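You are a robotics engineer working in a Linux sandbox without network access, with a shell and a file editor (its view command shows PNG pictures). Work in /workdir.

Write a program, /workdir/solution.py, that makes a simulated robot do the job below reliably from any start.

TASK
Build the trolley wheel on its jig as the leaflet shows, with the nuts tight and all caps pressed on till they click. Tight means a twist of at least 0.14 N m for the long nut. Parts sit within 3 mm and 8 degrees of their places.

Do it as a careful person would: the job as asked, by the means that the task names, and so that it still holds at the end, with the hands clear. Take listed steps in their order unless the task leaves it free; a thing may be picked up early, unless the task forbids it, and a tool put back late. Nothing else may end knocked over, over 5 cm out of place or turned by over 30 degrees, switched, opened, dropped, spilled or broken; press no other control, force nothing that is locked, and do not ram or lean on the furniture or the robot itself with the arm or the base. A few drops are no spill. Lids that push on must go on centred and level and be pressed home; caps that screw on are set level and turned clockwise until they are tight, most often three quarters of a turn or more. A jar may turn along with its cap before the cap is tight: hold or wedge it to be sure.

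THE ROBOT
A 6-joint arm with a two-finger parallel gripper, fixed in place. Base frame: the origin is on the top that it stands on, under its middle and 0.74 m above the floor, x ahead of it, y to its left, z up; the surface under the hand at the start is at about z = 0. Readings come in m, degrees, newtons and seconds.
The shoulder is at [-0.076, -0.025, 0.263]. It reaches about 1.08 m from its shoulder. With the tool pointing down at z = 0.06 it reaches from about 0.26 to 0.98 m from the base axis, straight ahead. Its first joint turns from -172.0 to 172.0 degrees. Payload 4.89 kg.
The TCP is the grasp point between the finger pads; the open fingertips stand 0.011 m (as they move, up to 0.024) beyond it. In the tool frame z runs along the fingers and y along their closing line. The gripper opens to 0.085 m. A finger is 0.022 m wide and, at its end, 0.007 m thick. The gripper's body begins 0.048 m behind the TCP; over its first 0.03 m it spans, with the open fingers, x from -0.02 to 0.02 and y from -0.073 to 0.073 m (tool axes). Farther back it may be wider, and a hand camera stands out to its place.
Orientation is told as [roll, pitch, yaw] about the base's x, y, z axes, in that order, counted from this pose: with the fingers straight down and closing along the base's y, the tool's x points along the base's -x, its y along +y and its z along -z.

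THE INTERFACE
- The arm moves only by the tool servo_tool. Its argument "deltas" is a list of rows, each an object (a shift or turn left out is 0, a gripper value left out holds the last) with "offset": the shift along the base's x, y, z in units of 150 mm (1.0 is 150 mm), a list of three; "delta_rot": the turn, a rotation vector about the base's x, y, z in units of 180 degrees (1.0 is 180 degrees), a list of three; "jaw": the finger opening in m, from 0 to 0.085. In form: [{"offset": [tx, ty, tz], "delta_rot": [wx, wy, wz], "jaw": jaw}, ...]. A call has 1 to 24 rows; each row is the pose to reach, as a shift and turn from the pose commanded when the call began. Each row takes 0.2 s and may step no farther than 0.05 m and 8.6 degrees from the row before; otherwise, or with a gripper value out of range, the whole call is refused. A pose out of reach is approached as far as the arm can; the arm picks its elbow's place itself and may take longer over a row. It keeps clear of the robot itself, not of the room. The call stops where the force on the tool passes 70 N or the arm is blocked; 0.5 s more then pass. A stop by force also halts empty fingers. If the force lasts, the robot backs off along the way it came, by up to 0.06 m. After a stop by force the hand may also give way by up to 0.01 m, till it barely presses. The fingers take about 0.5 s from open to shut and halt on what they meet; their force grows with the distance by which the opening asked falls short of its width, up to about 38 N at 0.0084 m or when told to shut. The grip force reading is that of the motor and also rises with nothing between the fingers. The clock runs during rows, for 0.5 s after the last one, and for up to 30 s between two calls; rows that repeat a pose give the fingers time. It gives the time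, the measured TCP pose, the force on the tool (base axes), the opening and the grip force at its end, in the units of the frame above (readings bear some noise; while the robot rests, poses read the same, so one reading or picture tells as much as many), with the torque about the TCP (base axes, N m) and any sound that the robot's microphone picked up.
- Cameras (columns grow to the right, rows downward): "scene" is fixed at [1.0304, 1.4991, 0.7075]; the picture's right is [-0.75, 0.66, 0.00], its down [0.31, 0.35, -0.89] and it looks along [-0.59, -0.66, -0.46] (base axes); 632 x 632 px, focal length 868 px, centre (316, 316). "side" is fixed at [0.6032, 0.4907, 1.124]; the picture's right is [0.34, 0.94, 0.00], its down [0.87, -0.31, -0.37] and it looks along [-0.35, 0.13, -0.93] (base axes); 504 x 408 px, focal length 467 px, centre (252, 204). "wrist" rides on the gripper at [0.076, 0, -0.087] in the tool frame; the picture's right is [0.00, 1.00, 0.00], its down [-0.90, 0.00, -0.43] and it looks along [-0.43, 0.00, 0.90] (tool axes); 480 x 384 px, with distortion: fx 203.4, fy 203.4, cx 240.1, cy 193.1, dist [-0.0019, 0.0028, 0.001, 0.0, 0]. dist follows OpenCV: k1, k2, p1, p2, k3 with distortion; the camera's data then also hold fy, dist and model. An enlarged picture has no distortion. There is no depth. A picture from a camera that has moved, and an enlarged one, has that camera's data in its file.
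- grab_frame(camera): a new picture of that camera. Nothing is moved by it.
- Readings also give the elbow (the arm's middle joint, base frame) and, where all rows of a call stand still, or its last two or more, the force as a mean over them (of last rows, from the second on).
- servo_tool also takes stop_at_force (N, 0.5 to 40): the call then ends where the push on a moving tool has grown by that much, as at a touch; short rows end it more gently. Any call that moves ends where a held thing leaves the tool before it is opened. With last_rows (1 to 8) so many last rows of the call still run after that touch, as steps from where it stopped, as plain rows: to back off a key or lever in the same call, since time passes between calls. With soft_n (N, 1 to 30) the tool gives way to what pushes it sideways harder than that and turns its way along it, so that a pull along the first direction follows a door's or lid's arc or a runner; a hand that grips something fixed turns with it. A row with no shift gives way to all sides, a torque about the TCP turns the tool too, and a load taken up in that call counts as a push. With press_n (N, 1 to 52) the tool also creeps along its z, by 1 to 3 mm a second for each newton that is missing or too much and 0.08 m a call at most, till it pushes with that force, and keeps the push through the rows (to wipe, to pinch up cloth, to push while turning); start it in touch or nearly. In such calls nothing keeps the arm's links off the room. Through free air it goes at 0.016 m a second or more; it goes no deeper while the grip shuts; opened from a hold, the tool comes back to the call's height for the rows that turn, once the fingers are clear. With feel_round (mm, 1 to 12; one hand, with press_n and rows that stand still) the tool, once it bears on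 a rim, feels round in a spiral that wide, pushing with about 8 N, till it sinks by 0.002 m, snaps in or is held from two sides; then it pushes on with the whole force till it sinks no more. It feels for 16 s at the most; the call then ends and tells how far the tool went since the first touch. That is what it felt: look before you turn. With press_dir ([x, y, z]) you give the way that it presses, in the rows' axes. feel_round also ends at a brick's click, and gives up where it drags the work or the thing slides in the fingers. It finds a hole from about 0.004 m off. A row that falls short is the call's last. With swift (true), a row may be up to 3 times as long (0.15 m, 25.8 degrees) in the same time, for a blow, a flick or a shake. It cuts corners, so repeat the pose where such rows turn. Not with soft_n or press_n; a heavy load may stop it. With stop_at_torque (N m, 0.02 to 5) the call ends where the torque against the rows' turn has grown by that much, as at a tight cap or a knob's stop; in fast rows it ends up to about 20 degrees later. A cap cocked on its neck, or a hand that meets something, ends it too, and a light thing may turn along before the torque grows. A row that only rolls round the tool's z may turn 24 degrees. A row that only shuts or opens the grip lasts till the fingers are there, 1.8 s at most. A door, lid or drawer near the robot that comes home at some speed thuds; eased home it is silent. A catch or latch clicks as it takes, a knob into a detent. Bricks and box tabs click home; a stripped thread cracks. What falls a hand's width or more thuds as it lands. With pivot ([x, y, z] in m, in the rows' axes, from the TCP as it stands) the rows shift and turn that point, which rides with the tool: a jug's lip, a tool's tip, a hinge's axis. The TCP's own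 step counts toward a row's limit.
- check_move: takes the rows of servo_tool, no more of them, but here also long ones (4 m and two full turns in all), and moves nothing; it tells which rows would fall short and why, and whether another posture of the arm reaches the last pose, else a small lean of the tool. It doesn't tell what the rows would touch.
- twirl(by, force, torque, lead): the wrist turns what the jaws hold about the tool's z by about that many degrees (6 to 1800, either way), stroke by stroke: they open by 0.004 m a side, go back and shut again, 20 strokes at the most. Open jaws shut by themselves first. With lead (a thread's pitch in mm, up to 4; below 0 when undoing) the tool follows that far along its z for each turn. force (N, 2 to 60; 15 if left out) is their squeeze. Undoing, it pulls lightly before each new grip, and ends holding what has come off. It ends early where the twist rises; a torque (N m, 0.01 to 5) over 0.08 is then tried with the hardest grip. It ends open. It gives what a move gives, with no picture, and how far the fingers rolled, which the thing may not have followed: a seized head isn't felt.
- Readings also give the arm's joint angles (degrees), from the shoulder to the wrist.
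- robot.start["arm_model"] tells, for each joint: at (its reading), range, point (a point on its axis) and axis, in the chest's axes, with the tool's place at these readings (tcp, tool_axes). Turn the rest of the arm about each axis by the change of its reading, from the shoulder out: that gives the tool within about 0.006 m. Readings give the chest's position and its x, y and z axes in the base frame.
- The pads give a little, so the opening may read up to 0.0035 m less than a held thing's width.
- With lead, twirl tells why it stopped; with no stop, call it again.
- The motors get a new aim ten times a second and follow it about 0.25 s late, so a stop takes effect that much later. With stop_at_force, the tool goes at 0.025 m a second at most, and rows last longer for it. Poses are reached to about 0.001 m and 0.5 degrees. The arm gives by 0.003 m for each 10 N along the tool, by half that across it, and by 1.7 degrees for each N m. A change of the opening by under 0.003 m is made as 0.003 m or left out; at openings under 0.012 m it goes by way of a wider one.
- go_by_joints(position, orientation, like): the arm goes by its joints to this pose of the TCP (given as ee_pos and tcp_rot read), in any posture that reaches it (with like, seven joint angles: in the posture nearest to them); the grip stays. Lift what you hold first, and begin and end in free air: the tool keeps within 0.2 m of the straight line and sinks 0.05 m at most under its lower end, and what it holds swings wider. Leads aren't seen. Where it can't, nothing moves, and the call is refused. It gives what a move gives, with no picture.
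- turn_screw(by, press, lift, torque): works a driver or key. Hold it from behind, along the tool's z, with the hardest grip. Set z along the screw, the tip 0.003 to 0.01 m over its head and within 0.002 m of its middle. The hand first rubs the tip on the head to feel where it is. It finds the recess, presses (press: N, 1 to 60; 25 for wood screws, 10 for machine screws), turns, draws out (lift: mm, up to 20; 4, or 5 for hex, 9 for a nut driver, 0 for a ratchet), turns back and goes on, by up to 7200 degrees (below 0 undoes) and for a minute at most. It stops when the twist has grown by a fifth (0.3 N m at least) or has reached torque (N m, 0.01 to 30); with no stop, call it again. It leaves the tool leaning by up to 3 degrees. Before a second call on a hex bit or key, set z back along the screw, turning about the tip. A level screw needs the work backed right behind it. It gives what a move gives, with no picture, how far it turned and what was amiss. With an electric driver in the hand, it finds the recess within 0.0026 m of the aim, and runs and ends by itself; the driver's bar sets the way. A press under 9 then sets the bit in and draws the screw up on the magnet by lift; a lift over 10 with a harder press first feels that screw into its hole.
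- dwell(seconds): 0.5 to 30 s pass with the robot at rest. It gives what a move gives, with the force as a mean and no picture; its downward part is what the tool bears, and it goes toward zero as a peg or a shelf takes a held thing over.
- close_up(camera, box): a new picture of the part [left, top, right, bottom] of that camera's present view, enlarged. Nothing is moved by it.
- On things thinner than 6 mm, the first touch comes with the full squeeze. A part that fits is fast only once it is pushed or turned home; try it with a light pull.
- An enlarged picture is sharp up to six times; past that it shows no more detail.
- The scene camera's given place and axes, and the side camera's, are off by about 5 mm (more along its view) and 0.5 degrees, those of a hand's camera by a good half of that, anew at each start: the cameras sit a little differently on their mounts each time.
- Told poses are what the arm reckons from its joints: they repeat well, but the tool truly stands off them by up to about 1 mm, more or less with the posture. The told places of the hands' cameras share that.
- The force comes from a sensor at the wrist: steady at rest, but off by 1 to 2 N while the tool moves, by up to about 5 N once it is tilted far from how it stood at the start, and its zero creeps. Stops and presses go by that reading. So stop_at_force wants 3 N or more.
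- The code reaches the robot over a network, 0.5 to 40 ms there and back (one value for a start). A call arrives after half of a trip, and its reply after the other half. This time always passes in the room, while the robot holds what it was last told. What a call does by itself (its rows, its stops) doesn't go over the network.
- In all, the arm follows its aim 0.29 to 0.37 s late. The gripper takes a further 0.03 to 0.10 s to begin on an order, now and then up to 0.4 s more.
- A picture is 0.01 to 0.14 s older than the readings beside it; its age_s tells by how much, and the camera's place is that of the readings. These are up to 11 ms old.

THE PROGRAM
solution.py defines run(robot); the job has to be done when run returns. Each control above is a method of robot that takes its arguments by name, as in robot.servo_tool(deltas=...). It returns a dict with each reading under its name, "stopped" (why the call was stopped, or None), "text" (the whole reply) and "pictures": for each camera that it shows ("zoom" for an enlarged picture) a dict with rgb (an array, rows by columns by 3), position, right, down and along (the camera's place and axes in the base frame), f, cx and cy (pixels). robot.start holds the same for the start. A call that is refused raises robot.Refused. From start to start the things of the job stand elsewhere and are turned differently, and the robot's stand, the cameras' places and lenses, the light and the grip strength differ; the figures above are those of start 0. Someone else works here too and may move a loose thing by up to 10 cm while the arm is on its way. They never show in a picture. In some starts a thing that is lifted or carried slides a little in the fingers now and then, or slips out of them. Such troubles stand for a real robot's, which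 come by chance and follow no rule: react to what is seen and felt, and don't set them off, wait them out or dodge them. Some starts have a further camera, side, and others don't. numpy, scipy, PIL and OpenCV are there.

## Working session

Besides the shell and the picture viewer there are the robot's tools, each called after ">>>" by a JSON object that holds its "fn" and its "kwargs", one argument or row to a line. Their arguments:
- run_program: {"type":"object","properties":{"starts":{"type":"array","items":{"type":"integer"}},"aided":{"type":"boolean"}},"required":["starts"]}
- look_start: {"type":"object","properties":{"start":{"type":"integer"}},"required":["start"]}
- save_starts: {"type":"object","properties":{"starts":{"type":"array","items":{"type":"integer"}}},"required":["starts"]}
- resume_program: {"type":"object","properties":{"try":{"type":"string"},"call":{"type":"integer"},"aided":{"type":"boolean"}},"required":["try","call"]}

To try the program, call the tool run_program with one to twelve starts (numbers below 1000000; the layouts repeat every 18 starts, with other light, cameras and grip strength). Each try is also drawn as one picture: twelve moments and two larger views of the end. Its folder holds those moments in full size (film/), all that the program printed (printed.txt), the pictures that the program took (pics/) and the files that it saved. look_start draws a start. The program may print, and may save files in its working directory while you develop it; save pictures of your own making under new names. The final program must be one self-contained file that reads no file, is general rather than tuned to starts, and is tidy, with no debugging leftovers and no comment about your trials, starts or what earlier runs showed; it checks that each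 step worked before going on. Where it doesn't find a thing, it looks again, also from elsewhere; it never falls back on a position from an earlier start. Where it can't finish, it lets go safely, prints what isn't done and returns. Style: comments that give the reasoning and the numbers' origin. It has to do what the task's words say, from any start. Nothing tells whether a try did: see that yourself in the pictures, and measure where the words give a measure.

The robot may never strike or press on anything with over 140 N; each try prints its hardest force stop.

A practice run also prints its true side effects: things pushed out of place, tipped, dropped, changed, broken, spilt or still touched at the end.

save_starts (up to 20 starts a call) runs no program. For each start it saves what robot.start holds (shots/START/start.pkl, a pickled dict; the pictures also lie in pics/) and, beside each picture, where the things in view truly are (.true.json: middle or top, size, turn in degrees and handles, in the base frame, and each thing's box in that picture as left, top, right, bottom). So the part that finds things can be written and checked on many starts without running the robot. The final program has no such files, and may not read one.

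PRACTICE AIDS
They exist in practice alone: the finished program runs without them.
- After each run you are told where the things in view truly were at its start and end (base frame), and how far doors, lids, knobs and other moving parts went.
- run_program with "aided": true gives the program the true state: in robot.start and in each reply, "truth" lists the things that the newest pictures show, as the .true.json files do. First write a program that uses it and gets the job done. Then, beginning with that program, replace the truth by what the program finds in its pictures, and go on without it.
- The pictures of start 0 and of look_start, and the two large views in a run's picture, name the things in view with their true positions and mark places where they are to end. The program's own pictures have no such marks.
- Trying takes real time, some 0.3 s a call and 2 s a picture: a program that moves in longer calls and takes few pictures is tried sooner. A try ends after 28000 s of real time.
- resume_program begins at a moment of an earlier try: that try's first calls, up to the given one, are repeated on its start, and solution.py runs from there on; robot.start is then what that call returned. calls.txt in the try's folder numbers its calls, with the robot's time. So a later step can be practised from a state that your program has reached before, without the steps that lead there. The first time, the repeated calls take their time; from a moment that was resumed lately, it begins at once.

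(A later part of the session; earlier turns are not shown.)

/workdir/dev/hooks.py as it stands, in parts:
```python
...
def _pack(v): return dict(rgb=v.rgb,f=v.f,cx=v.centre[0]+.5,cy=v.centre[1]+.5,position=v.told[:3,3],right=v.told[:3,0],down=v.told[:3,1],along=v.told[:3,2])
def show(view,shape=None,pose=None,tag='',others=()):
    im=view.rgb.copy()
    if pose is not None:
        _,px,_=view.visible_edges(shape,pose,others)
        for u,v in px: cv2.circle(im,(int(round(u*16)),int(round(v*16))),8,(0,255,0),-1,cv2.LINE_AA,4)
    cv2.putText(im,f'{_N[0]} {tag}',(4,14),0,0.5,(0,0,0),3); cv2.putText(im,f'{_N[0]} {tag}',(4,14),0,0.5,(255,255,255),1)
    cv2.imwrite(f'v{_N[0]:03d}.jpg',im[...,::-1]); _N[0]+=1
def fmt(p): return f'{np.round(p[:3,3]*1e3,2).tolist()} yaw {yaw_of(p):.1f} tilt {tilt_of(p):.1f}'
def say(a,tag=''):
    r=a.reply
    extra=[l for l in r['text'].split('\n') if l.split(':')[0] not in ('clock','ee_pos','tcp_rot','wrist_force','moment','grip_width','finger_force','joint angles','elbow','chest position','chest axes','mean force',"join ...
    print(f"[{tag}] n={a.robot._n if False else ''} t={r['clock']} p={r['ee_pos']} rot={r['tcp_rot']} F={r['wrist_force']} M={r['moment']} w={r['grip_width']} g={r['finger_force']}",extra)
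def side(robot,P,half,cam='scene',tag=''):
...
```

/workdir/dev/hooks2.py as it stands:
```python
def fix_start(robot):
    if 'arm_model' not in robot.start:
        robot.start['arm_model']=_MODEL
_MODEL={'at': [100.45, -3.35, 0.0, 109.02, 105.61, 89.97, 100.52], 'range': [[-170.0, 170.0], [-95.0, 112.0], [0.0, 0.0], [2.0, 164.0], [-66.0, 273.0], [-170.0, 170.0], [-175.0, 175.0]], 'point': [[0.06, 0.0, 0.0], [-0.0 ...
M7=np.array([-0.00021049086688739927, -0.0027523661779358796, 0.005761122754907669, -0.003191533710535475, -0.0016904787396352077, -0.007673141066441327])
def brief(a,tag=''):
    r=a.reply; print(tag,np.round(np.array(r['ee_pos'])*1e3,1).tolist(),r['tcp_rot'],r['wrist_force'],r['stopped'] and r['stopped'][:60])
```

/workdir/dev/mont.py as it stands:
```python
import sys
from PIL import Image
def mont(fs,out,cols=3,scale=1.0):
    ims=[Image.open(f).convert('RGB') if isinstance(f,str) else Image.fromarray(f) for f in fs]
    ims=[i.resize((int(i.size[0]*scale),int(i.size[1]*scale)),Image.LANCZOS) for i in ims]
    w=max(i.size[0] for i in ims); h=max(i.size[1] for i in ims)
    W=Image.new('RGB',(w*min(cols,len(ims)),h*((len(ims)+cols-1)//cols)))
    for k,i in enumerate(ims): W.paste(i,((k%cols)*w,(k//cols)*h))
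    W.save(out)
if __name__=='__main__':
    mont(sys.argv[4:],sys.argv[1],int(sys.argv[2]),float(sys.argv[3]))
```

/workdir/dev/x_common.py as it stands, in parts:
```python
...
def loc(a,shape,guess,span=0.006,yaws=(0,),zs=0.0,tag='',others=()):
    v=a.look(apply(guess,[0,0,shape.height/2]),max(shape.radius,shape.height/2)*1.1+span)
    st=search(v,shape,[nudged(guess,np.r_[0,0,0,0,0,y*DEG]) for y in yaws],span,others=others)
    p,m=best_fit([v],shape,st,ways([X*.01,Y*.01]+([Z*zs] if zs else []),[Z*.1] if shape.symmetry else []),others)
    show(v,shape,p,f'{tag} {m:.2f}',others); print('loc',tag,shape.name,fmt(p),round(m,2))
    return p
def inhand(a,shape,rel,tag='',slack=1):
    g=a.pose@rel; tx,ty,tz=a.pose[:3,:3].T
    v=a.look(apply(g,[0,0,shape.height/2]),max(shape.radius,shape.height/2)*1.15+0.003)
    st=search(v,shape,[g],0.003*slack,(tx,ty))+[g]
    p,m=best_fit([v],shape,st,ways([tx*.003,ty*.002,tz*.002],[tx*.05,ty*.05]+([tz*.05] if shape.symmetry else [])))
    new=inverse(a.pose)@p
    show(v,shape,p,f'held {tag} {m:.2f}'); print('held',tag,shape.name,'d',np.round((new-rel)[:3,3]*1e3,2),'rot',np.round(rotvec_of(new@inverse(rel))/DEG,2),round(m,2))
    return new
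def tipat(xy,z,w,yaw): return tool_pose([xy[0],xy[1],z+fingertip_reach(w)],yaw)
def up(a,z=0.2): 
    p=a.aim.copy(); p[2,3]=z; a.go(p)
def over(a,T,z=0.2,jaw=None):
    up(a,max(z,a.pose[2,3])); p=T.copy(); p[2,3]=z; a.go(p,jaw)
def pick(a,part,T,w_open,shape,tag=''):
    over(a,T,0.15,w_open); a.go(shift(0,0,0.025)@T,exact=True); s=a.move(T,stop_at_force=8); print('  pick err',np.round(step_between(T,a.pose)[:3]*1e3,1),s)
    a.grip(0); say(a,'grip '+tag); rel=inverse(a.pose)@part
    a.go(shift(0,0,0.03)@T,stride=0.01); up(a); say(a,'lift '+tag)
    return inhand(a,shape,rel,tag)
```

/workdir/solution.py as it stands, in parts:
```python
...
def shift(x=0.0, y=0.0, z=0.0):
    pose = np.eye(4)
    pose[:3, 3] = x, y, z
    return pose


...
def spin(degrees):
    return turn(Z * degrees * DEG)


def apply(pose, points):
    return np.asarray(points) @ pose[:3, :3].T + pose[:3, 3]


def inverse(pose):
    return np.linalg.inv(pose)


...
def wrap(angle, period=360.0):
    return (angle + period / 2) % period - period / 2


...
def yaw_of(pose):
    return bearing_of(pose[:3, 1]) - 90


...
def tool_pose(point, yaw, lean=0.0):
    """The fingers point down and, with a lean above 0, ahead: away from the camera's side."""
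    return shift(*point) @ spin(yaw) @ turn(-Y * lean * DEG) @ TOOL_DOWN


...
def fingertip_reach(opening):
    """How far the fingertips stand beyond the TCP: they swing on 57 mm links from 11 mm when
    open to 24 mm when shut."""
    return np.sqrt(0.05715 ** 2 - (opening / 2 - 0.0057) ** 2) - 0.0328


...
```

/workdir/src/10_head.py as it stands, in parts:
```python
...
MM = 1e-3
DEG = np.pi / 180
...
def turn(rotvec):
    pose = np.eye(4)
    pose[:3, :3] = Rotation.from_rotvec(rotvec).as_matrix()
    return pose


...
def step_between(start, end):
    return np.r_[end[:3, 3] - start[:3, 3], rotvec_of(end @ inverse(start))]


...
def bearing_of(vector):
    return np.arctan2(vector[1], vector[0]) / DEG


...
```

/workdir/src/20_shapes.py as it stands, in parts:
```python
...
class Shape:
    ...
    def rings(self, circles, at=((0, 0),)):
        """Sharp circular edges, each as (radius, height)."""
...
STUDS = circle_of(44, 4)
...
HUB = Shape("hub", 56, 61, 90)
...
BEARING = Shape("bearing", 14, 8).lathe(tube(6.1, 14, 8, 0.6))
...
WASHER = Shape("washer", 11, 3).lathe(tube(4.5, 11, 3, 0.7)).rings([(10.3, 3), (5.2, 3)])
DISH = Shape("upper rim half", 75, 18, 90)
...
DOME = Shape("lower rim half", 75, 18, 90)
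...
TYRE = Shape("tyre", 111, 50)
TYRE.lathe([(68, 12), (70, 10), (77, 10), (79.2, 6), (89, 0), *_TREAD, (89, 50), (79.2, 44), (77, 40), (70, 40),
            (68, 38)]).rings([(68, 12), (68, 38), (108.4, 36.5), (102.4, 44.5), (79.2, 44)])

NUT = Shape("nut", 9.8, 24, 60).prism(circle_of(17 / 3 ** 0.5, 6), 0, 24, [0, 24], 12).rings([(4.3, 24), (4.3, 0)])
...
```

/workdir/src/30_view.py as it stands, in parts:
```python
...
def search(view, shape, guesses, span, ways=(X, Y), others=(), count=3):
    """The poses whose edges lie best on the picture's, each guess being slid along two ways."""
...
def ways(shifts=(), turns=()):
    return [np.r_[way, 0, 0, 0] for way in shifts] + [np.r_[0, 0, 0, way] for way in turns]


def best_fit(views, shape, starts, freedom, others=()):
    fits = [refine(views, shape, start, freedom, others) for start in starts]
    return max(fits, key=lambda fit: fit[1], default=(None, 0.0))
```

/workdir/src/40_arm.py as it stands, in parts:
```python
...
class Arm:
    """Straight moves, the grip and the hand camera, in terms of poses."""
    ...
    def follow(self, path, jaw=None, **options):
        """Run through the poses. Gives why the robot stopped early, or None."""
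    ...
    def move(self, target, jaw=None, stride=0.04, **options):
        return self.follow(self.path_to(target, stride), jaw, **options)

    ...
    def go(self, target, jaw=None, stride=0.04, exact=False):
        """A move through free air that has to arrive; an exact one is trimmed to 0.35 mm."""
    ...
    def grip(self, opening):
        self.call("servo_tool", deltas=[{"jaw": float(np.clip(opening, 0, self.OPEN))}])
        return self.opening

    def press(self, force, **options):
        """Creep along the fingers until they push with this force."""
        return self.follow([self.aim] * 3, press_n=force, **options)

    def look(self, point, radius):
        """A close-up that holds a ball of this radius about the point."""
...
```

```bash
cd /workdir && python3 - <<'E'
s=open('src/20_shapes.py').read()
s=s.replace("""            (68, 38)]).rings([(68, 12), (68, 38), (108.4, 36.5), (102.4, 44.5), (79.2, 44)])""","""            (68, 38)]).rings([(68, 12), (68, 38), (108.4, 36.5), (102.4, 44.5), (79.2, 44)])""")
open('src/20_shapes.py','w').write(s)
s=open('src/40_arm.py').read()
s=s.replace("return self.follow([self.aim] * 3, press_n=force, **options)","return self.follow([self.aim] * 12, press_n=force, **options)")
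open('src/40_arm.py','w').write(s)
E
cat > dev/exp7.py <<'E'
def run(robot):
    fix_start(robot); a=Arm(robot); a.mount=M7; J=np.array([0.20014,0.50046,0]); L=[]
    def keep(v,tag): L.append(dict(tag=tag,pic=_pack(v),tool=v.tool,w=v.opening)); pickle.dump(L,open('log.pkl','wb')); return v
    up(a,0.15); a.go(tipat(J,0.098,0.0135,90),jaw=0.0135,exact=True); brief(a,'pre')
    for f in (30,45,52):
        a.press(f); say(a,'press'); print('tip z',a.pose[2,3]-fingertip_reach(a.opening))
    s=a.move(shift(0,0,-0.004)@a.aim,stride=0.001); say(a,'push'); print('tip z',a.pose[2,3]-fingertip_reach(a.opening))
    up(a,0.15); a.go(tool_pose(J+[0,0.03,0.14],90),jaw=0.06); show(a.look(J+[0,0,0.08],0.025),tag='after')
    a.go(tool_pose(J+[0,0.02,0.15],90),jaw=0.085)
    hub=loc(a,HUB,shift(J[0],J[1],0.0455)@spin(45),zs=0.005,tag='on jig')
    loc(a,BEARING,shift(J[0],J[1],0.078),zs=0.005,tag='b2')
    def big(shape,xy,yaw,r_in,r_out,tipz,zrel,zseat,tag):
        d=apply(spin(yaw),Y); c=np.array([*xy,0]); toward=np.sign(d@(np.array([0.06,0,0])-c)) if shape is not TYRE else -np.sign(d@(np.array([0.06,0,0])-c))
        g=c+toward*d*(r_in+r_out)/2
        over(a,tool_pose(g+[0,0,0.14],yaw),0.22,0.085); a.go(tool_pose(g+[0,0,0.14 if shape is not TYRE else 0.2],yaw))
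        p=loc(a,shape,shift(*xy,0),yaws=range(0,90,4) if shape.symmetry else (0,),tag=tag); c=p[:3,3]; g=c+toward*d*(r_in+r_out)/2; w=r_out-r_in
        T=tipat(g,tipz,w,yaw); wo=w+(0.01 if shape is not TYRE else 0.024)
        if shape is TYRE:
            keep(a.look(c,0.13),'tyre')
            for yw,z,off in ((90,0.2,(0.05,0.12)),(180,0.12,(0.0,0.1)),(-90,0.2,(0.0,0.12))):
                a.go(tool_pose(c+[*off,z],yw)); keep(a.look(c+[0,0,0.025],0.13),'tyre')
            over(a,T,0.15,wo); a.go(shift(0,0,0.025)@T,exact=True); s=a.move(T,stop_at_force=8)
            a.grip(0); say(a,'grip '+tag); rel=inverse(a.pose)@p; keep(a.look(c,0.2),'tyre gripped')
            a.go(shift(0,0,0.012)@T,stride=0.006); say(a,'low'); a.go(shift(0.01,0.04,0.012)@T,stride=0.01); say(a,'out'); up(a,0.17); say(a,'up')
            rel=inhand(a,shape,rel,tag); keep(a.look(apply(a.pose@rel,[0,0,0.025]),0.2),'tyre held')
        else: rel=pick(a,p,T,wo,shape,tag)
        side(robot,(a.pose@rel)[:3,3],0.13)
        tgt=shift(0,0,zrel)@hub
        if shape.symmetry: tgt=min((tgt@spin(90*k) for k in range(4)),key=lambda t:abs(wrap(yaw_of(t@inverse(rel))-yaw)))
        else: tgt=shift(*tgt[:3,3])@spin(yaw_of(a.pose@rel))
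        T=tgt@inverse(rel); over(a,T,0.19); a.go(shift(0,0,0.06 if shape is TYRE else 0.04)@T,exact=True); rel=inhand(a,shape,rel,'above'); keep(a.look(apply(a.pose@rel,[0,0,0.025]),0.2),tag+' above'); T=tgt@inverse(rel); a.go(shift(0,0,0.025)@T,exact=True)
        s=a.move(T,stop_at_force=8); say(a,tag+' down'); print(fmt(a.pose@rel),fmt(tgt)); side(robot,J+[0,0,0.09],0.13)
        a.grip(a.opening+0.005); say(a,'open'); side(robot,J+[0,0,0.09],0.13); up(a,0.2); a.go(tool_pose(J+[0,0.02,0.24],90),jaw=0.085)
        loc(a,shape,shift(0,0,zseat-zrel)@tgt,zs=0.005,tag='seated'); keep(a.look(J+[0,0,0.07],0.13),tag+' seated')
    big(DOME,(0.128,0.915),175,0.0172,0.067,0.010,0.036,0.0026,'dome')
    big(TYRE,(0.119,0.233),150,0.067,0.111,0.017,0.006,-0.0044,'tyre')
    big(DISH,(0.336,0.933),163,0.062,0.075,0.006,0.036,0.0206,'dish')
E
cat > dev/mk.sh <<'E'
#!/bin/bash
cd /workdir; cat src/*.py dev/hooks.py dev/hooks2.py dev/x_common.py dev/$1.py > solution.py; python3 -m py_compile solution.py
E
chmod +x dev/mk.sh; dev/mk.sh exp7
```

```text
(no output)
```

>>> {"fn": "resume_program", "kwargs": {
  "try": "009_start7",
  "call": 169
}}

```text
start 7: the program crashed; ended at 216 s after 12 calls; force stops 0; side effects: none; picture: runs/011_start7/film.png
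truly, at the start (base frame, m): studded hub middle [0.097, 0.606, 0.031], turned 168.0 degrees; sealed bearing middle [0.082, 0.458, 0.004], turned 37.0 degrees; sealed bearing middle [0.347, 0.583, 0.004], turned -163.0 degrees; spacer tube middle [0.395, 0.354, 0.009], turned 157.0 degrees; rim half middle [0.128, 0.915, 0.009], turned 101.0 degrees; rim half middle [0.336, 0.933, 0.009], turned 116.0 degrees; solid tyre middle [0.119, 0.233, 0.025], turned 91.0 degrees; flat washer middle [0.367, 0.653, 0.019], turned 90.0 degrees; flat washer middle [0.319, 0.653, 0.019], turned 90.0 degrees; flat washer middle [0.271, 0.653, 0.019], turned 90.0 degrees; flat washer middle [0.223, 0.653, 0.019], turned 90.0 degrees; long nut middle [0.339, 0.786, 0.009], turned -83.0 degrees; stud cap middle [0.147, 0.717, 0.009], turned -82.0 degrees; long nut middle [0.317, 0.349, 0.009], turned -19.0 degrees; stud cap middle [0.276, 0.577, 0.009], turned -153.0 degrees; long nut middle [0.345, 0.453, 0.009], turned -91.0 degrees
truly, at the end (base frame, m): studded hub middle [0.2, 0.5, 0.077], turned 90.0 degrees; sealed bearing middle [0.2, 0.5, 0.064], turned -52.0 degrees; sealed bearing middle [0.377, 0.586, 0.004], turned -157.0 degrees; spacer tube middle [0.2, 0.5, 0.077], turned 157.0 degrees; rim half middle [0.128, 0.915, 0.009], turned 101.0 degrees; rim half middle [0.336, 0.933, 0.009], turned 116.0 degrees; solid tyre middle [0.119, 0.233, 0.025], turned 91.0 degrees; flat washer middle [0.367, 0.653, 0.019], turned 90.0 degrees; flat washer middle [0.319, 0.653, 0.019], turned 90.0 degrees; flat washer middle [0.271, 0.653, 0.019], turned 90.0 degrees; flat washer middle [0.223, 0.653, 0.019], turned 90.0 degrees; long nut middle [0.339, 0.786, 0.009], turned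 -83.0 degrees; stud cap middle [0.147, 0.717, 0.009], turned -82.0 degrees; long nut middle [0.317, 0.349, 0.009], turned -19.0 degrees; stud cap middle [0.276, 0.577, 0.009], turned -153.0 degrees; long nut middle [0.345, 0.453, 0.009], turned -91.0 degrees
pre [199.7, 499.9, 122.7] [-0.3, -0.2, 90.0] [-0.1, 0.6, -1.1] None
[press] n= t=207.4 p=[0.2, 0.5002, 0.1104] rot=[-0.1, -0.1, 90.0] F=[-3.6, -7.3, 29.2] M=[-0.29, 0.24, 0.01] w=0.0141 g=2.1 []
tip z 0.08606594710682604
[press] n= t=210.5 p=[0.2001, 0.5005, 0.1102] rot=[-0.3, 0.0, 90.0] F=[-5.9, -11.1, 44.1] M=[-0.35, 0.14, 0.03] w=0.0116 g=5.0 []
tip z 0.08585008748913084
[press] n= t=213.6 p=[0.2001, 0.5005, 0.1102] rot=[-0.3, 0.0, 90.0] F=[-7.0, -12.6, 51.6] M=[-0.46, 0.15, 0.03] w=0.0116 g=5.6 []
tip z 0.08585008748913084
[push] n= t=215.2 p=[0.2003, 0.5005, 0.1102] rot=[-0.3, 0.0, 90.0] F=[-7.9, -15.3, 62.0] M=[-0.55, 0.25, 0.01] w=0.012 g=5.6 []
tip z 0.08585078740699922
Traceback (most recent call last):
  File "solution.py", line 580, in run
    up(a,0.15); a.go(tool_pose(J+[0,0.03,0.14],90),jaw=0.06); show(a.look(J+[0,0,0.08],0.025),tag='after')
    ~~^^^^^^^^
  File "solution.py", line 565, in up
    p=a.aim.copy(); p[2,3]=z; a.go(p)
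                              ~~~~^^^
  File "solution.py", line 465, in go
    raise Trouble(f"the arm didn't get to {np.round(target[:3, 3], 3)}: {stopped or 'out of reach'}")
<run_path>.Trouble: the arm didn't get to [0.2  0.5  0.15]: stopped in row 2: the held thing left the tool; the commanded pose is now the measured one
```

View /workdir/runs/011_start7/film.png

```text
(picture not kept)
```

```bash
cd /workdir && sed -n '135,185p' runs/011_start7/calls.txt | cut -c1-100 | paste - - - ; sed -n '135,170p' runs/009_start7/calls.txt | cut -c1-100 | paste - - -
```

```text
135 155.7 s close_up	136 156.8 s servo_tool	137 158.5 s servo_tool
138 159.8 s servo_tool	139 159.8 s close_up	140 160.9 s servo_tool
141 162.5 s servo_tool	142 163.8 s servo_tool	143 165.1 s servo_tool
144 166.4 s servo_tool	145 167.7 s servo_tool	146 169.0 s servo_tool
147 170.7 s servo_tool	148 171.7 s servo_tool	149 173.0 s servo_tool
150 174.5 s servo_tool	151 174.5 s close_up	152 175.4 s servo_tool
153 177.1 s servo_tool	154 178.2 s servo_tool	155 179.5 s servo_tool
156 180.8 s servo_tool	157 182.1 s servo_tool	158 183.4 s servo_tool
159 184.4 s servo_tool	160 185.5 s servo_tool	161 186.4 s servo_tool
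162 188.0 s servo_tool	163 189.3 s servo_tool	164 190.6 s servo_tool
165 191.8 s servo_tool	166 193.1 s servo_tool	167 194.4 s servo_tool
168 196.0 s servo_tool	169 197.3 s servo_tool	170 197.3 s grab_frame
171 198.2 s servo_tool	172 199.1 s servo_tool	173 200.4 s servo_tool
174 201.7 s servo_tool	175 203.0 s servo_tool	176 204.3 s servo_tool
177 207.4 s servo_tool	178 210.5 s servo_tool	179 213.6 s servo_tool
180 215.2 s servo_tool	181 216.3 s servo_tool	
135 157.1 s close_up	136 158.2 s servo_tool	137 159.9 s servo_tool
138 161.2 s servo_tool	139 161.2 s close_up	140 162.3 s servo_tool
141 163.9 s servo_tool	142 165.2 s servo_tool	143 166.5 s servo_tool
144 167.8 s servo_tool	145 169.1 s servo_tool	146 170.3 s servo_tool
147 172.0 s servo_tool	148 173.1 s servo_tool	149 174.4 s servo_tool
150 175.9 s servo_tool	151 175.9 s close_up	152 176.9 s servo_tool
153 178.6 s servo_tool	154 179.7 s servo_tool	155 181.0 s servo_tool
156 182.2 s servo_tool	157 183.5 s servo_tool	158 184.8 s servo_tool
159 185.8 s servo_tool	160 186.9 s servo_tool	161 187.8 s servo_tool
162 189.4 s servo_tool	163 190.7 s servo_tool	164 192.0 s servo_tool
165 193.3 s servo_tool	166 194.6 s servo_tool	167 195.9 s servo_tool
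168 196.8 s servo_tool	169 198.0 s servo_tool	170 199.6 s servo_tool
```

```bash
cd /workdir && python3 - <<'E'
s=open('dev/exp7.py').read()
old=s[s.index("    up(a,0.15); a.go(tipat(J,0.098"):s.index("    up(a,0.15); a.go(tool_pose(J+[0,0.03,0.14],90),jaw=0.06)")]
new='''    xy=(0.377,0.586)
    over(a,tool_pose([xy[0],xy[1]+0.02,0.08],90),0.18,0.06); a.go(tool_pose([xy[0],xy[1]+0.02,0.08],90))
    p=loc(a,BEARING,shift(*xy,0)); w=0.028
    rel=pick(a,p,tipat(p[:3,3],0.003,w,90),w+0.012,BEARING,'b2')
    T=tool_pose([0,0,0],90); T=shift(*(J+[0,0,0.097]-(T@rel)[:3,3]))@T
    over(a,T,0.18); a.go(T,exact=True)
    s=a.move(shift(0,0,-0.025)@T,stop_at_force=8); brief(a,'down'); print(fmt(a.pose@rel))
    a.grip(w+0.008)
    up(a,0.15); a.go(tipat(J,0.099,0.015,90),jaw=0.015,exact=True); brief(a,'pre')
    for f in (30,45,52):
        a.press(f); say(a,'press'); print('tip z',a.pose[2,3]-fingertip_reach(a.opening))
    a.move(shift(0,0,0.001)@a.aim,jaw=0.02); say(a,'rel')
'''
s=s.replace(old,new)
open('dev/exp7.py','w').write(s)
E
dev/mk.sh exp7
```

```text
(no output)
```

>>> {"fn": "resume_program", "kwargs": {
  "try": "009_start7",
  "call": 169
}}

```text
start 7: the program crashed; ended at 239 s after 30 calls; force stops 0; side effects: none; picture: runs/012_start7/film.png
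truly, at the start (base frame, m): studded hub middle [0.097, 0.606, 0.031], turned 168.0 degrees; sealed bearing middle [0.082, 0.458, 0.004], turned 37.0 degrees; sealed bearing middle [0.347, 0.583, 0.004], turned -163.0 degrees; spacer tube middle [0.395, 0.354, 0.009], turned 157.0 degrees; rim half middle [0.128, 0.915, 0.009], turned 101.0 degrees; rim half middle [0.336, 0.933, 0.009], turned 116.0 degrees; solid tyre middle [0.119, 0.233, 0.025], turned 91.0 degrees; flat washer middle [0.367, 0.653, 0.019], turned 90.0 degrees; flat washer middle [0.319, 0.653, 0.019], turned 90.0 degrees; flat washer middle [0.271, 0.653, 0.019], turned 90.0 degrees; flat washer middle [0.223, 0.653, 0.019], turned 90.0 degrees; long nut middle [0.339, 0.786, 0.009], turned -83.0 degrees; stud cap middle [0.147, 0.717, 0.009], turned -82.0 degrees; long nut middle [0.317, 0.349, 0.009], turned -19.0 degrees; stud cap middle [0.276, 0.577, 0.009], turned -153.0 degrees; long nut middle [0.345, 0.453, 0.009], turned -91.0 degrees
truly, at the end (base frame, m): studded hub middle [0.2, 0.5, 0.077], turned 90.0 degrees; sealed bearing middle [0.2, 0.5, 0.088], turned -157.0 degrees; rim half middle [0.128, 0.915, 0.009], turned 101.0 degrees; rim half middle [0.336, 0.933, 0.009], turned 116.0 degrees; solid tyre middle [0.119, 0.233, 0.025], turned 91.0 degrees; flat washer middle [0.367, 0.653, 0.019], turned 90.0 degrees; flat washer middle [0.319, 0.653, 0.019], turned 90.0 degrees; flat washer middle [0.271, 0.653, 0.019], turned 90.0 degrees; flat washer middle [0.223, 0.653, 0.019], turned 90.0 degrees; long nut middle [0.339, 0.786, 0.009], turned -83.0 degrees; stud cap middle [0.147, 0.717, 0.009], turned -82.0 degrees; long nut middle [0.317, 0.349, 0.009], turned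 -19.0 degrees; stud cap middle [0.276, 0.577, 0.009], turned -153.0 degrees; long nut middle [0.345, 0.453, 0.009], turned -91.0 degrees; stud cap middle [0.078, 0.411, 0.009], turned 27.0 degrees; long nut middle [0.345, 0.51, 0.009], turned 153.0 degrees
loc  bearing [377.34, 586.04, 0.0] yaw 0.0 tilt 0.0 0.97
  pick err [0.5 0.3 0.1] None
[grip b2] n= t=209.7 p=[0.3778, 0.5863, 0.0268] rot=[-0.2, -0.1, 90.0] F=[0.5, 0.4, -0.5] M=[-0.05, 0.11, 0.02] w=0.0276 g=40.6 []
[lift b2] n= t=212.4 p=[0.3775, 0.586, 0.2] rot=[-0.2, -0.1, 90.0] F=[0.4, -0.3, -1.6] M=[0.04, 0.08, 0.0] w=0.0276 g=40.8 []
held b2 bearing d [-0.14 -0.38  0.56] rot [ 0.07 -0.3  -0.  ] 0.92
down [200.1, 500.6, 112.3] [-0.2, -0.1, 90.0] [0.8, 1.1, -3.1] stopped in row 1: the force on the tool changed by as much a
[200.02, 500.48, 84.94] yaw 0.0 tilt 0.3
pre [200.5, 500.7, 123.3] [0.4, 0.4, 90.1] [-0.2, 0.0, -1.4] None
[press] n= t=230.2 p=[0.2013, 0.5018, 0.1167] rot=[0.1, 0.1, 90.1] F=[-1.7, -6.7, 30.8] M=[-0.23, 0.06, 0.02] w=0.0131 g=2.2 []
tip z 0.09235632143447536
[press] n= t=233.2 p=[0.2008, 0.5018, 0.1165] rot=[0.1, 0.1, 90.1] F=[-4.1, -10.4, 45.1] M=[-0.3, 0.13, 0.02] w=0.0141 g=4.2 []
tip z 0.09216594710682605
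[press] n= t=236.3 p=[0.201, 0.5018, 0.1164] rot=[0.3, 0.0, 90.1] F=[-6.6, -10.6, 50.7] M=[-0.36, 0.22, 0.0] w=0.0141 g=5.7 []
tip z 0.09206594710682604
[rel] n= t=237.9 p=[0.201, 0.5017, 0.1147] rot=[-0.1, 0.0, 90.2] F=[-6.8, -9.7, 47.4] M=[-0.43, 0.13, -0.02] w=0.0236 g=13.7 []
Traceback (most recent call last):
  File "solution.py", line 588, in run
    up(a,0.15); a.go(tool_pose(J+[0,0.03,0.14],90),jaw=0.06); show(a.look(J+[0,0,0.08],0.025),tag='after')
    ~~^^^^^^^^
  File "solution.py", line 565, in up
    p=a.aim.copy(); p[2,3]=z; a.go(p)
                              ~~~~^^^
  File "solution.py", line 465, in go
    raise Trouble(f"the arm didn't get to {np.round(target[:3, 3], 3)}: {stopped or 'out of reach'}")
<run_path>.Trouble: the arm didn't get to [0.201 0.502 0.15 ]: stopped in row 1: the held thing left the tool; the commanded pose is now the measured one
```

```bash
cd /workdir && tail -14 runs/012_start7/calls.txt | paste - - -; cat > dev/exp8.py <<'E'
def run(robot):
    fix_start(robot); a=Arm(robot); a.mount=M7; J=np.array([0.20014,0.50046,0])
    say(a,'start'); a.move(shift(0,0,0.03)@a.aim); up(a,0.15)
    a.go(tool_pose(J+[0,0.03,0.14],90),jaw=0.06); show(a.look(J+[0,0,0.08],0.025),tag='before'); side(robot,J+[0,0,0.09],0.04)
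    a.go(tipat(J,0.099,0.019,90),jaw=0.019,exact=True); brief(a,'pre')
    T=a.aim
    for k in range(1,14):
        s=a.follow([shift(0,0,-0.002*k-0.004)@T]*4); r=a.reply
        print(k,'tip',round((a.pose[2,3]-fingertip_reach(a.opening))*1e3,2),np.round(a.pose[:2,3]*1e3,1),r['tcp_rot'],r.get('mean force'),r['moment'],r['grip_width'],r['finger_force'],s)
        a.aim=shift(0,0,-0.002*k-0.004)@T
        if s or r['wrist_force'][2]>60: break
    side(robot,J+[0,0,0.09],0.04); show(a.look(J+[0,0,0.08],0.025),tag='pressed')
    a.move(T); say(a,'back'); a.move(shift(0,0,0.03)@a.aim)
    a.go(tool_pose(J+[0,0.03,0.14],90),jaw=0.06); show(a.look(J+[0,0,0.08],0.025),tag='after'); side(robot,J+[0,0,0.09],0.04)
E
dev/mk.sh exp8
```

```text
186 216.2 s servo_tool	187 217.7 s servo_tool	188 218.8 s servo_tool
189 219.7 s servo_tool	190 221.2 s servo_tool	191 222.5 s servo_tool
192 223.8 s servo_tool	193 225.1 s servo_tool	194 226.4 s servo_tool
195 230.2 s servo_tool	196 233.2 s servo_tool	197 236.3 s servo_tool
198 237.9 s servo_tool	199 238.8 s servo_tool	
```

>>> {"fn": "resume_program", "kwargs": {
  "try": "012_start7",
  "call": 194
}}

```text
start 7: the program ran to its end; ended at 259 s after 31 calls; force stops 0; side effects: none; picture: runs/013_start7/film.png
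truly, at the start (base frame, m): studded hub middle [0.097, 0.606, 0.031], turned 168.0 degrees; sealed bearing middle [0.082, 0.458, 0.004], turned 37.0 degrees; sealed bearing middle [0.347, 0.583, 0.004], turned -163.0 degrees; spacer tube middle [0.395, 0.354, 0.009], turned 157.0 degrees; rim half middle [0.128, 0.915, 0.009], turned 101.0 degrees; rim half middle [0.336, 0.933, 0.009], turned 116.0 degrees; solid tyre middle [0.119, 0.233, 0.025], turned 91.0 degrees; flat washer middle [0.367, 0.653, 0.019], turned 90.0 degrees; flat washer middle [0.319, 0.653, 0.019], turned 90.0 degrees; flat washer middle [0.271, 0.653, 0.019], turned 90.0 degrees; flat washer middle [0.223, 0.653, 0.019], turned 90.0 degrees; long nut middle [0.339, 0.786, 0.009], turned -83.0 degrees; stud cap middle [0.147, 0.717, 0.009], turned -82.0 degrees; long nut middle [0.317, 0.349, 0.009], turned -19.0 degrees; stud cap middle [0.276, 0.577, 0.009], turned -153.0 degrees; long nut middle [0.345, 0.453, 0.009], turned -91.0 degrees
truly, at the end (base frame, m): studded hub middle [0.2, 0.5, 0.077], turned 90.0 degrees; sealed bearing middle [0.2, 0.5, 0.082], turned -158.0 degrees; rim half middle [0.128, 0.915, 0.009], turned 101.0 degrees; rim half middle [0.336, 0.933, 0.009], turned 116.0 degrees; solid tyre middle [0.119, 0.233, 0.025], turned 91.0 degrees; flat washer middle [0.367, 0.653, 0.019], turned 90.0 degrees; flat washer middle [0.319, 0.653, 0.019], turned 90.0 degrees; flat washer middle [0.271, 0.653, 0.019], turned 90.0 degrees; flat washer middle [0.223, 0.653, 0.019], turned 90.0 degrees; long nut middle [0.339, 0.786, 0.009], turned -83.0 degrees; stud cap middle [0.147, 0.717, 0.009], turned -82.0 degrees; long nut middle [0.317, 0.349, 0.009], turned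 -19.0 degrees; stud cap middle [0.276, 0.577, 0.009], turned -153.0 degrees; long nut middle [0.345, 0.453, 0.009], turned -91.0 degrees; stud cap middle [0.078, 0.411, 0.009], turned 27.0 degrees; long nut middle [0.345, 0.51, 0.009], turned 153.0 degrees
[start] n= t=226.4 p=[0.2005, 0.5006, 0.1234] rot=[0.4, 0.4, 90.1] F=[-0.2, 0.0, -1.4] M=[0.0, 0.0, 0.03] w=0.0152 g=0.0 []
pre [200.4, 500.4, 123.3] [0.0, 0.1, 90.1] [-0.8, 1.2, -0.4] None
1 tip 93.97 [200.5 500.5] [-0.1, 0.2, 90.1] [-0.52, -0.22, 1.89] [-0.15, -0.02, 0.04] 0.0188 0.1 None
2 tip 93.87 [200.5 500.5] [0.0, 0.2, 90.1] [-1.27, -1.38, 6.1] [-0.18, 0.03, 0.04] 0.0188 0.0 None
3 tip 93.78 [200.6 500.5] [0.0, 0.2, 90.1] [-1.74, -2.81, 11.07] [-0.18, 0.06, 0.02] 0.0192 1.0 None
4 tip 93.68 [200.4 500.5] [-0.1, 0.2, 90.0] [-0.52, -5.08, 16.44] [-0.24, 0.06, 0.05] 0.0192 0.5 None
5 tip 93.7 [200.7 500.5] [0.0, 0.2, 90.1] [-2.18, -5.75, 21.58] [-0.26, 0.11, 0.05] 0.0196 2.0 None
6 tip 93.5 [200.6 500.5] [-0.1, 0.2, 90.1] [-1.37, -7.76, 26.59] [-0.28, 0.09, 0.05] 0.0196 2.2 None
7 tip 93.51 [200.7 500.5] [-0.2, 0.2, 90.1] [-1.75, -8.93, 31.32] [-0.34, 0.06, 0.05] 0.0199 4.0 None
8 tip 93.21 [200.7 500.6] [-0.2, 0.2, 90.1] [-2.13, -9.55, 34.08] [-0.35, 0.1, 0.05] 0.0199 4.5 None
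9 tip 90.11 [200.5 500.4] [-0.2, 0.3, 90.1] [-1.49, -9.64, 34.25] [-0.22, 0.12, 0.02] 0.0199 4.1 None
10 tip 87.81 [200.8 500.6] [-0.2, 0.3, 90.1] [-1.42, -8.66, 33.29] [-0.35, 0.1, 0.04] 0.0199 3.8 None
11 tip 86.01 [200.6 500.4] [-0.2, 0.2, 90.1] [-1.53, -9.72, 34.51] [-0.25, 0.16, 0.04] 0.0199 4.4 None
12 tip 85.7 [201.  500.9] [0.2, -0.3, 89.9] [-2.17, -8.24, 37.82] [-0.33, 0.2, 0.03] 0.0163 1.8 None
13 tip 85.7 [201.1 501. ] [0.3, -0.3, 89.9] [-1.74, -8.74, 42.73] [-0.29, 0.28, 0.02] 0.0163 2.4 None
[back] n= t=256.3 p=[0.1997, 0.5002, 0.123] rot=[-0.2, 0.0, 89.9] F=[0.1, 1.2, -1.8] M=[-0.19, 0.03, 0.0] w=0.0184 g=0.0 ['stopped in row 1: the held thing left the tool; the commanded pose is now the measured one']
```

```bash
cd /workdir && tail -1 runs/013_start7/calls.txt; python3 - <<'E'
s=open('dev/exp7.py').read()
old=s[s.index("    xy=(0.377,0.586)"):s.index("    a.go(tool_pose(J+[0,0.02,0.15],90),jaw=0.085)")]
s=s.replace(old,'')
open('dev/exp7.py','w').write(s)
E
dev/mk.sh exp7
```

```text
225 258.8 s close_up
```

>>> {"fn": "resume_program", "kwargs": {
  "try": "013_start7",
  "call": 225
}}

```text
start 7: the program ran to its end; ended at 410 s after 134 calls; force stops 0; side effects: none; picture: runs/014_start7/film.png
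truly, at the start (base frame, m): studded hub middle [0.097, 0.606, 0.031], turned 168.0 degrees; sealed bearing middle [0.082, 0.458, 0.004], turned 37.0 degrees; sealed bearing middle [0.347, 0.583, 0.004], turned -163.0 degrees; spacer tube middle [0.395, 0.354, 0.009], turned 157.0 degrees; rim half middle [0.128, 0.915, 0.009], turned 101.0 degrees; rim half middle [0.336, 0.933, 0.009], turned 116.0 degrees; solid tyre middle [0.119, 0.233, 0.025], turned 91.0 degrees; flat washer middle [0.367, 0.653, 0.019], turned 90.0 degrees; flat washer middle [0.319, 0.653, 0.019], turned 90.0 degrees; flat washer middle [0.271, 0.653, 0.019], turned 90.0 degrees; flat washer middle [0.223, 0.653, 0.019], turned 90.0 degrees; long nut middle [0.339, 0.786, 0.009], turned -83.0 degrees; stud cap middle [0.147, 0.717, 0.009], turned -82.0 degrees; long nut middle [0.317, 0.349, 0.009], turned -19.0 degrees; stud cap middle [0.276, 0.577, 0.009], turned -153.0 degrees; long nut middle [0.345, 0.453, 0.009], turned -91.0 degrees
truly, at the end (base frame, m): studded hub middle [0.2, 0.5, 0.077], turned 88.0 degrees; sealed bearing middle [0.2, 0.5, 0.082], turned -158.0 degrees; rim half middle [0.2, 0.499, 0.058], turned 88.0 degrees; rim half middle [0.2, 0.5, 0.076], turned 88.0 degrees; solid tyre middle [0.199, 0.499, 0.067], turned 90.0 degrees; flat washer middle [0.367, 0.653, 0.019], turned 90.0 degrees; flat washer middle [0.319, 0.653, 0.019], turned 90.0 degrees; flat washer middle [0.271, 0.653, 0.019], turned 90.0 degrees; flat washer middle [0.223, 0.653, 0.019], turned 90.0 degrees; long nut middle [0.339, 0.786, 0.009], turned -83.0 degrees; stud cap middle [0.147, 0.717, 0.009], turned -82.0 degrees; long nut middle [0.317, 0.349, 0.009], turned -19.0 degrees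; stud cap middle [0.276, 0.577, 0.009], turned -153.0 degrees; long nut middle [0.345, 0.453, 0.009], turned -91.0 degrees; stud cap middle [0.078, 0.411, 0.009], turned 27.0 degrees; long nut middle [0.345, 0.51, 0.009], turned 153.0 degrees
d [-0.02  0.31 -0.01] rot [-0.33 -0.13  0.03] 0.89
[dome down] n= t=296.4 p=[0.1894, 0.4601, 0.1128] rot=[-0.1, 0.7, 164.4] F=[-0.4, 0.7, -2.9] M=[-0.2, 0.0, 0.02] w=0.0492 g=40.5 []
[201.17, 500.7, 81.3] yaw 45.0 tilt 0.1 [200.7, 500.49, 81.41] yaw 45.0 tilt 0.0
[open] n= t=297.5 p=[0.1894, 0.4601, 0.1128] rot=[-0.1, 0.7, 164.4] F=[-0.1, 0.3, -0.9] M=[-0.06, 0.01, 0.01] w=0.0543 g=0.1 []
loc seated lower rim half [200.35, 499.77, 47.97] yaw 45.2 tilt 0.0 0.76
loc tyre tyre [119.1, 233.93, 0.0] yaw 0.0 tilt 0.0 0.74
[grip tyre] n= t=343.1 p=[0.1636, 0.3114, 0.0386] rot=[-0.5, 0.1, 150.1] F=[0.2, 0.0, -1.5] M=[0.39, -0.21, 0.03] w=0.0428 g=40.6 []
[low] n= t=344.5 p=[0.1637, 0.3114, 0.0512] rot=[-0.1, -0.2, 150.1] F=[0.4, 0.1, -6.4] M=[0.36, -0.15, 0.0] w=0.0428 g=40.0 []
[out] n= t=346.2 p=[0.173, 0.3505, 0.0511] rot=[-0.1, -0.2, 150.2] F=[0.3, -0.1, -6.5] M=[0.41, -0.17, 0.03] w=0.0428 g=40.8 []
[up] n= t=347.5 p=[0.1734, 0.3501, 0.169] rot=[-0.1, -0.2, 150.1] F=[0.7, 0.2, -6.9] M=[0.35, -0.09, 0.01] w=0.0428 g=40.2 []
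held tyre tyre d [0.06 0.   1.01] rot [ 0.32  0.42 -0.  ] 0.42
held above tyre d [-0.22  0.24  0.68] rot [-0.07 -0.22  0.  ] 0.46
[tyre down] n= t=360.4 p=[0.2457, 0.5782, 0.0912] rot=[-0.3, -0.1, 150.1] F=[-0.1, 0.0, -6.6] M=[0.38, -0.21, 0.03] w=0.0428 g=40.0 []
[200.76, 500.56, 51.22] yaw 0.0 tilt 0.1 [200.7, 500.49, 51.41] yaw 0.0 tilt 0.0
[open] n= t=361.5 p=[0.2457, 0.5782, 0.0912] rot=[-0.3, -0.1, 150.1] F=[0.5, -0.7, -1.4] M=[0.09, 0.08, 0.03] w=0.0477 g=0.0 []
loc seated tyre [199.73, 500.5, 40.54] yaw 0.0 tilt 0.0 0.74
loc dish upper rim half [336.01, 933.01, 0.0] yaw 70.7 tilt 0.0 0.78
  pick err [-0.1 -0.4 -0. ] None
[grip dish] n= t=383.7 p=[0.3158, 0.8674, 0.0306] rot=[0.1, 0.0, 163.0] F=[0.1, -1.1, -1.2] M=[0.15, 0.02, 0.02] w=0.0123 g=40.6 []
[lift dish] n= t=386.5 p=[0.3158, 0.867, 0.2] rot=[0.4, 0.0, 163.0] F=[0.3, 0.0, -2.8] M=[-0.11, 0.1, -0.01] w=0.0104 g=40.8 []
held dish upper rim half d [ 3.87 -1.4  -0.91] rot [-0.54 -0.23 -1.3 ] 0.17
held above upper rim half d [-4.01  2.58  0.76] rot [-0.87 -1.09 -2.63] 0.3
[dish down] n= t=404.8 p=[0.1505, 0.4533, 0.1099] rot=[-1.2, 1.3, 133.5] F=[-2.5, -0.6, 0.0] M=[0.19, 0.18, 0.29] w=0.012 g=40.5 []
[200.38, 499.73, 81.0] yaw 45.2 tilt 0.1 [200.7, 500.49, 81.41] yaw 45.0 tilt 0.0
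[open] n= t=406.3 p=[0.1502, 0.4528, 0.1105] rot=[-1.0, 1.3, 133.7] F=[-1.2, -2.1, -0.3] M=[0.02, 0.14, 0.05] w=0.0163 g=0.0 []
loc seated upper rim half [200.11, 500.24, 65.24] yaw 44.1 tilt 0.0 0.79
```

```bash
cd /workdir; head -8 runs/014_start7/printed.txt | cut -c1-200; tail -1 runs/014_start7/calls.txt; python3 dev/mont.py tmp/m.png 5 0.7 runs/014_start7/v00[9].jpg runs/014_start7/v01*.jpg runs/014_start7/v02*.jpg
```

```text
loc on jig hub [200.7, 500.49, 45.41] yaw 45.0 tilt 0.0 0.94
loc b2 bearing [200.49, 500.48, 77.37] yaw 0.0 tilt 0.0 0.89
loc dome lower rim half [128.0, 915.4, 0.0] yaw 56.0 tilt 0.0 0.98
  pick err [-0.1  0.1 -0. ] None
[grip dome] n= t=277.1 p=[0.1243, 0.8736, 0.0311] rot=[0.0, 0.1, 174.7] F=[0.2, -1.1, -0.1] M=[-0.18, 0.1, 0.02] w=0.0492 g=40.7 []
[lift dome] n= t=279.9 p=[0.1238, 0.8731, 0.1992] rot=[0.2, 0.1, 174.7] F=[-0.2, 0.5, -4.0] M=[-0.16, 0.0, -0.01] w=0.0492 g=40.1 []
held dome lower rim half d [ 0.29 -0.56  0.49] rot [ 0.12 -0.44  0.67] 0.86
held above lower rim half d [-0.02  0.31 -0.01] rot [-0.33 -0.13  0.03] 0.89
359 409.8 s close_up
```

View /workdir/tmp/m.png

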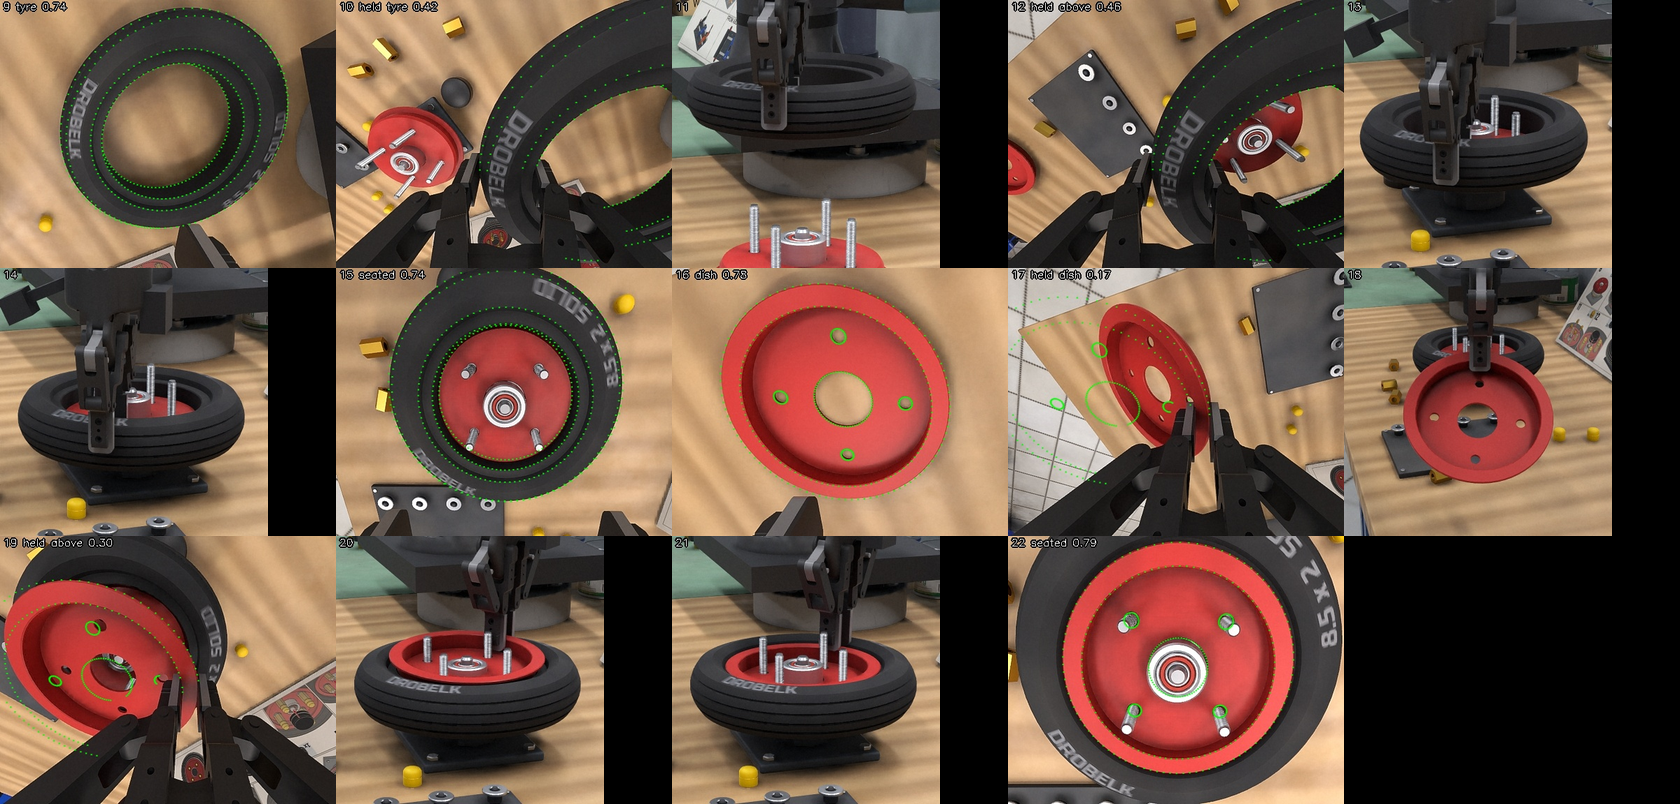

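```bash
cd /workdir && cat > dev/exp9.py <<'E'
def run(robot):
    fix_start(robot); a=Arm(robot); a.mount=M7; J=np.array([0.20014,0.50046,0]); L=[]
    def keep(v,tag): L.append(dict(tag=tag,pic=_pack(v),tool=v.tool,w=v.opening)); pickle.dump(L,open('log.pkl','wb')); return v
    def hubpose(yaw):
        a.go(tool_pose(J+apply(spin(yaw),[0.02,0,0.16]),yaw),jaw=0.085)
        return loc(a,HUB,shift(J[0],J[1],0.0455)@spin(44),zs=0.002,tag='hub',others=[(DISH,shift(J[0],J[1],0.066))])
    hub=hubpose(90)
    def stud(k): return apply(hub,[*STUDS[k]*MM,0.061])
    def onto(shape,rel,k,yaw,tag):
        T=tool_pose([0,0,0],yaw); T=shift(*(stud(k)+[0,0,0.004]-(T@rel)[:3,3]))@T
        over(a,T,0.18); a.go(T,exact=True); keep(a.look(stud(k),0.02),tag+' over'); show(L and a.look(stud(k),0.02),tag=tag+' over'); return T
    for k,x in ((0,0.367),(1,0.319),(2,0.271),(3,0.223)):
        over(a,tool_pose([x,0.673,0.1],90),0.18,0.06); a.go(tool_pose([x,0.673,0.1],90))
        p=loc(a,WASHER,shift(x,0.653,0.017))
        rel=pick(a,p,tipat(p[:3,3],0.0155,0.022,90),0.032,WASHER,'w')
        yaw=min((44+90*k,224+90*k),key=lambda y:abs(wrap(y-80)))
        T=onto(WASHER,rel,k,yaw,'washer')
        s=a.move(shift(0,0,-0.038)@T,stop_at_force=5); brief(a,'washer down'); print(fmt(a.pose@rel))
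        a.grip(0.027); up(a,0.17)
    a.go(tool_pose(J+[0,0.02,0.16],90),jaw=0.085); show(keep(a.look(J+[0,0,0.08],0.07),'washers'),tag='washers')
    # nut
    lying=lambda x,y,yaw: shift(x,y,0.0085)@spin(yaw)@turn(X*90*DEG)@shift(0,0,-0.012)
    g=lying(0.345,0.453,-91); over(a,tool_pose([0.345,0.473,0.12],90),0.18,0.06); a.go(tool_pose([0.345,0.473,0.14],90))
    v=keep(a.look([0.345,0.453,0.008],0.025),'lying'); p,m=best_fit([v],NUT,search(v,NUT,[g],0.005),ways([X*.01,Y*.01],[Z*.1])); show(v,NUT,p,f'nut {m:.2f}')
    c=apply(p,[0,0,0.012]); ax=p[:3,2]*np.sign(p[0,2]); yaw=bearing_of(-ax); lean=30
    T=tool_pose([0,0,0],yaw,lean); corner=apply(T,[0.011,0,fingertip_reach(0.0196)])
    want=c+ax*0.0065; want[2]=0.001; T=shift(*(want-corner))@T; print('corner',corner)
    over(a,T,0.18,0.032); a.go(shift(0,0,0.03)@T,exact=True); s=a.move(T,stop_at_force=6); brief(a,'at nut'); side(robot,c,0.06)
    a.grip(0); say(a,'grip nut'); rel=inverse(a.pose)@p; a.go(shift(0,0,0.03)@T,stride=0.01); up(a,0.18); rel2=inhand(a,NUT,rel,'nut'); keep(a.look(apply(a.pose@rel,[0,0,0.012]),0.02),'held lying')
    spot=np.array([0.39,0.42,0]); a.go(tool_pose([0.39,0.42,0.18],0,0)); T=tool_pose([0,0,0],0,lean-90); q=T@rel; print('axis',q[:3,2])
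    foot=apply(q,[0,0,0 if q[2,2]>0 else 0.024]); T=shift(*(spot-foot))@T
    a.go(shift(0,0,0.12)@T); say(a,'leaning'); print(a.joints); a.go(shift(0,0,0.01)@T); s=a.move(shift(0,0,-0.003)@T,stop_at_force=4); brief(a,'stood'); print(step_between(T,a.pose)); side(robot,spot,0.12)
    a.grip(0.032); a.go(shift(0,0,0.04)@a.aim,stride=0.01); up(a,0.18); a.go(tool_pose(spot+[0,0.02,0.18],90),jaw=0.06); a.go(tool_pose(spot+[0,0.02,0.1],90))
    p=loc(a,NUT,shift(*spot),yaws=range(0,60,6),tag='upright'); keep(a.look(spot+[0,0,0.012],0.025),'upright')
    yaw=90+wrap(yaw_of(p)-90,60); rel=pick(a,p,tipat(p[:3,3],0.016,0.017,yaw),0.028,NUT,'nut'); keep(a.look(apply(a.pose@rel,[0,0,0.012]),0.02),'held upright')
    T=onto(NUT,rel,0,45,'nut'); s=a.move(shift(0,0,-0.02)@T,stop_at_force=4); say(a,'nut down'); print(fmt(a.pose@rel),stud(0)); side(robot,stud(0),0.04)
E
dev/mk.sh exp9
```

```text
(no output)
```

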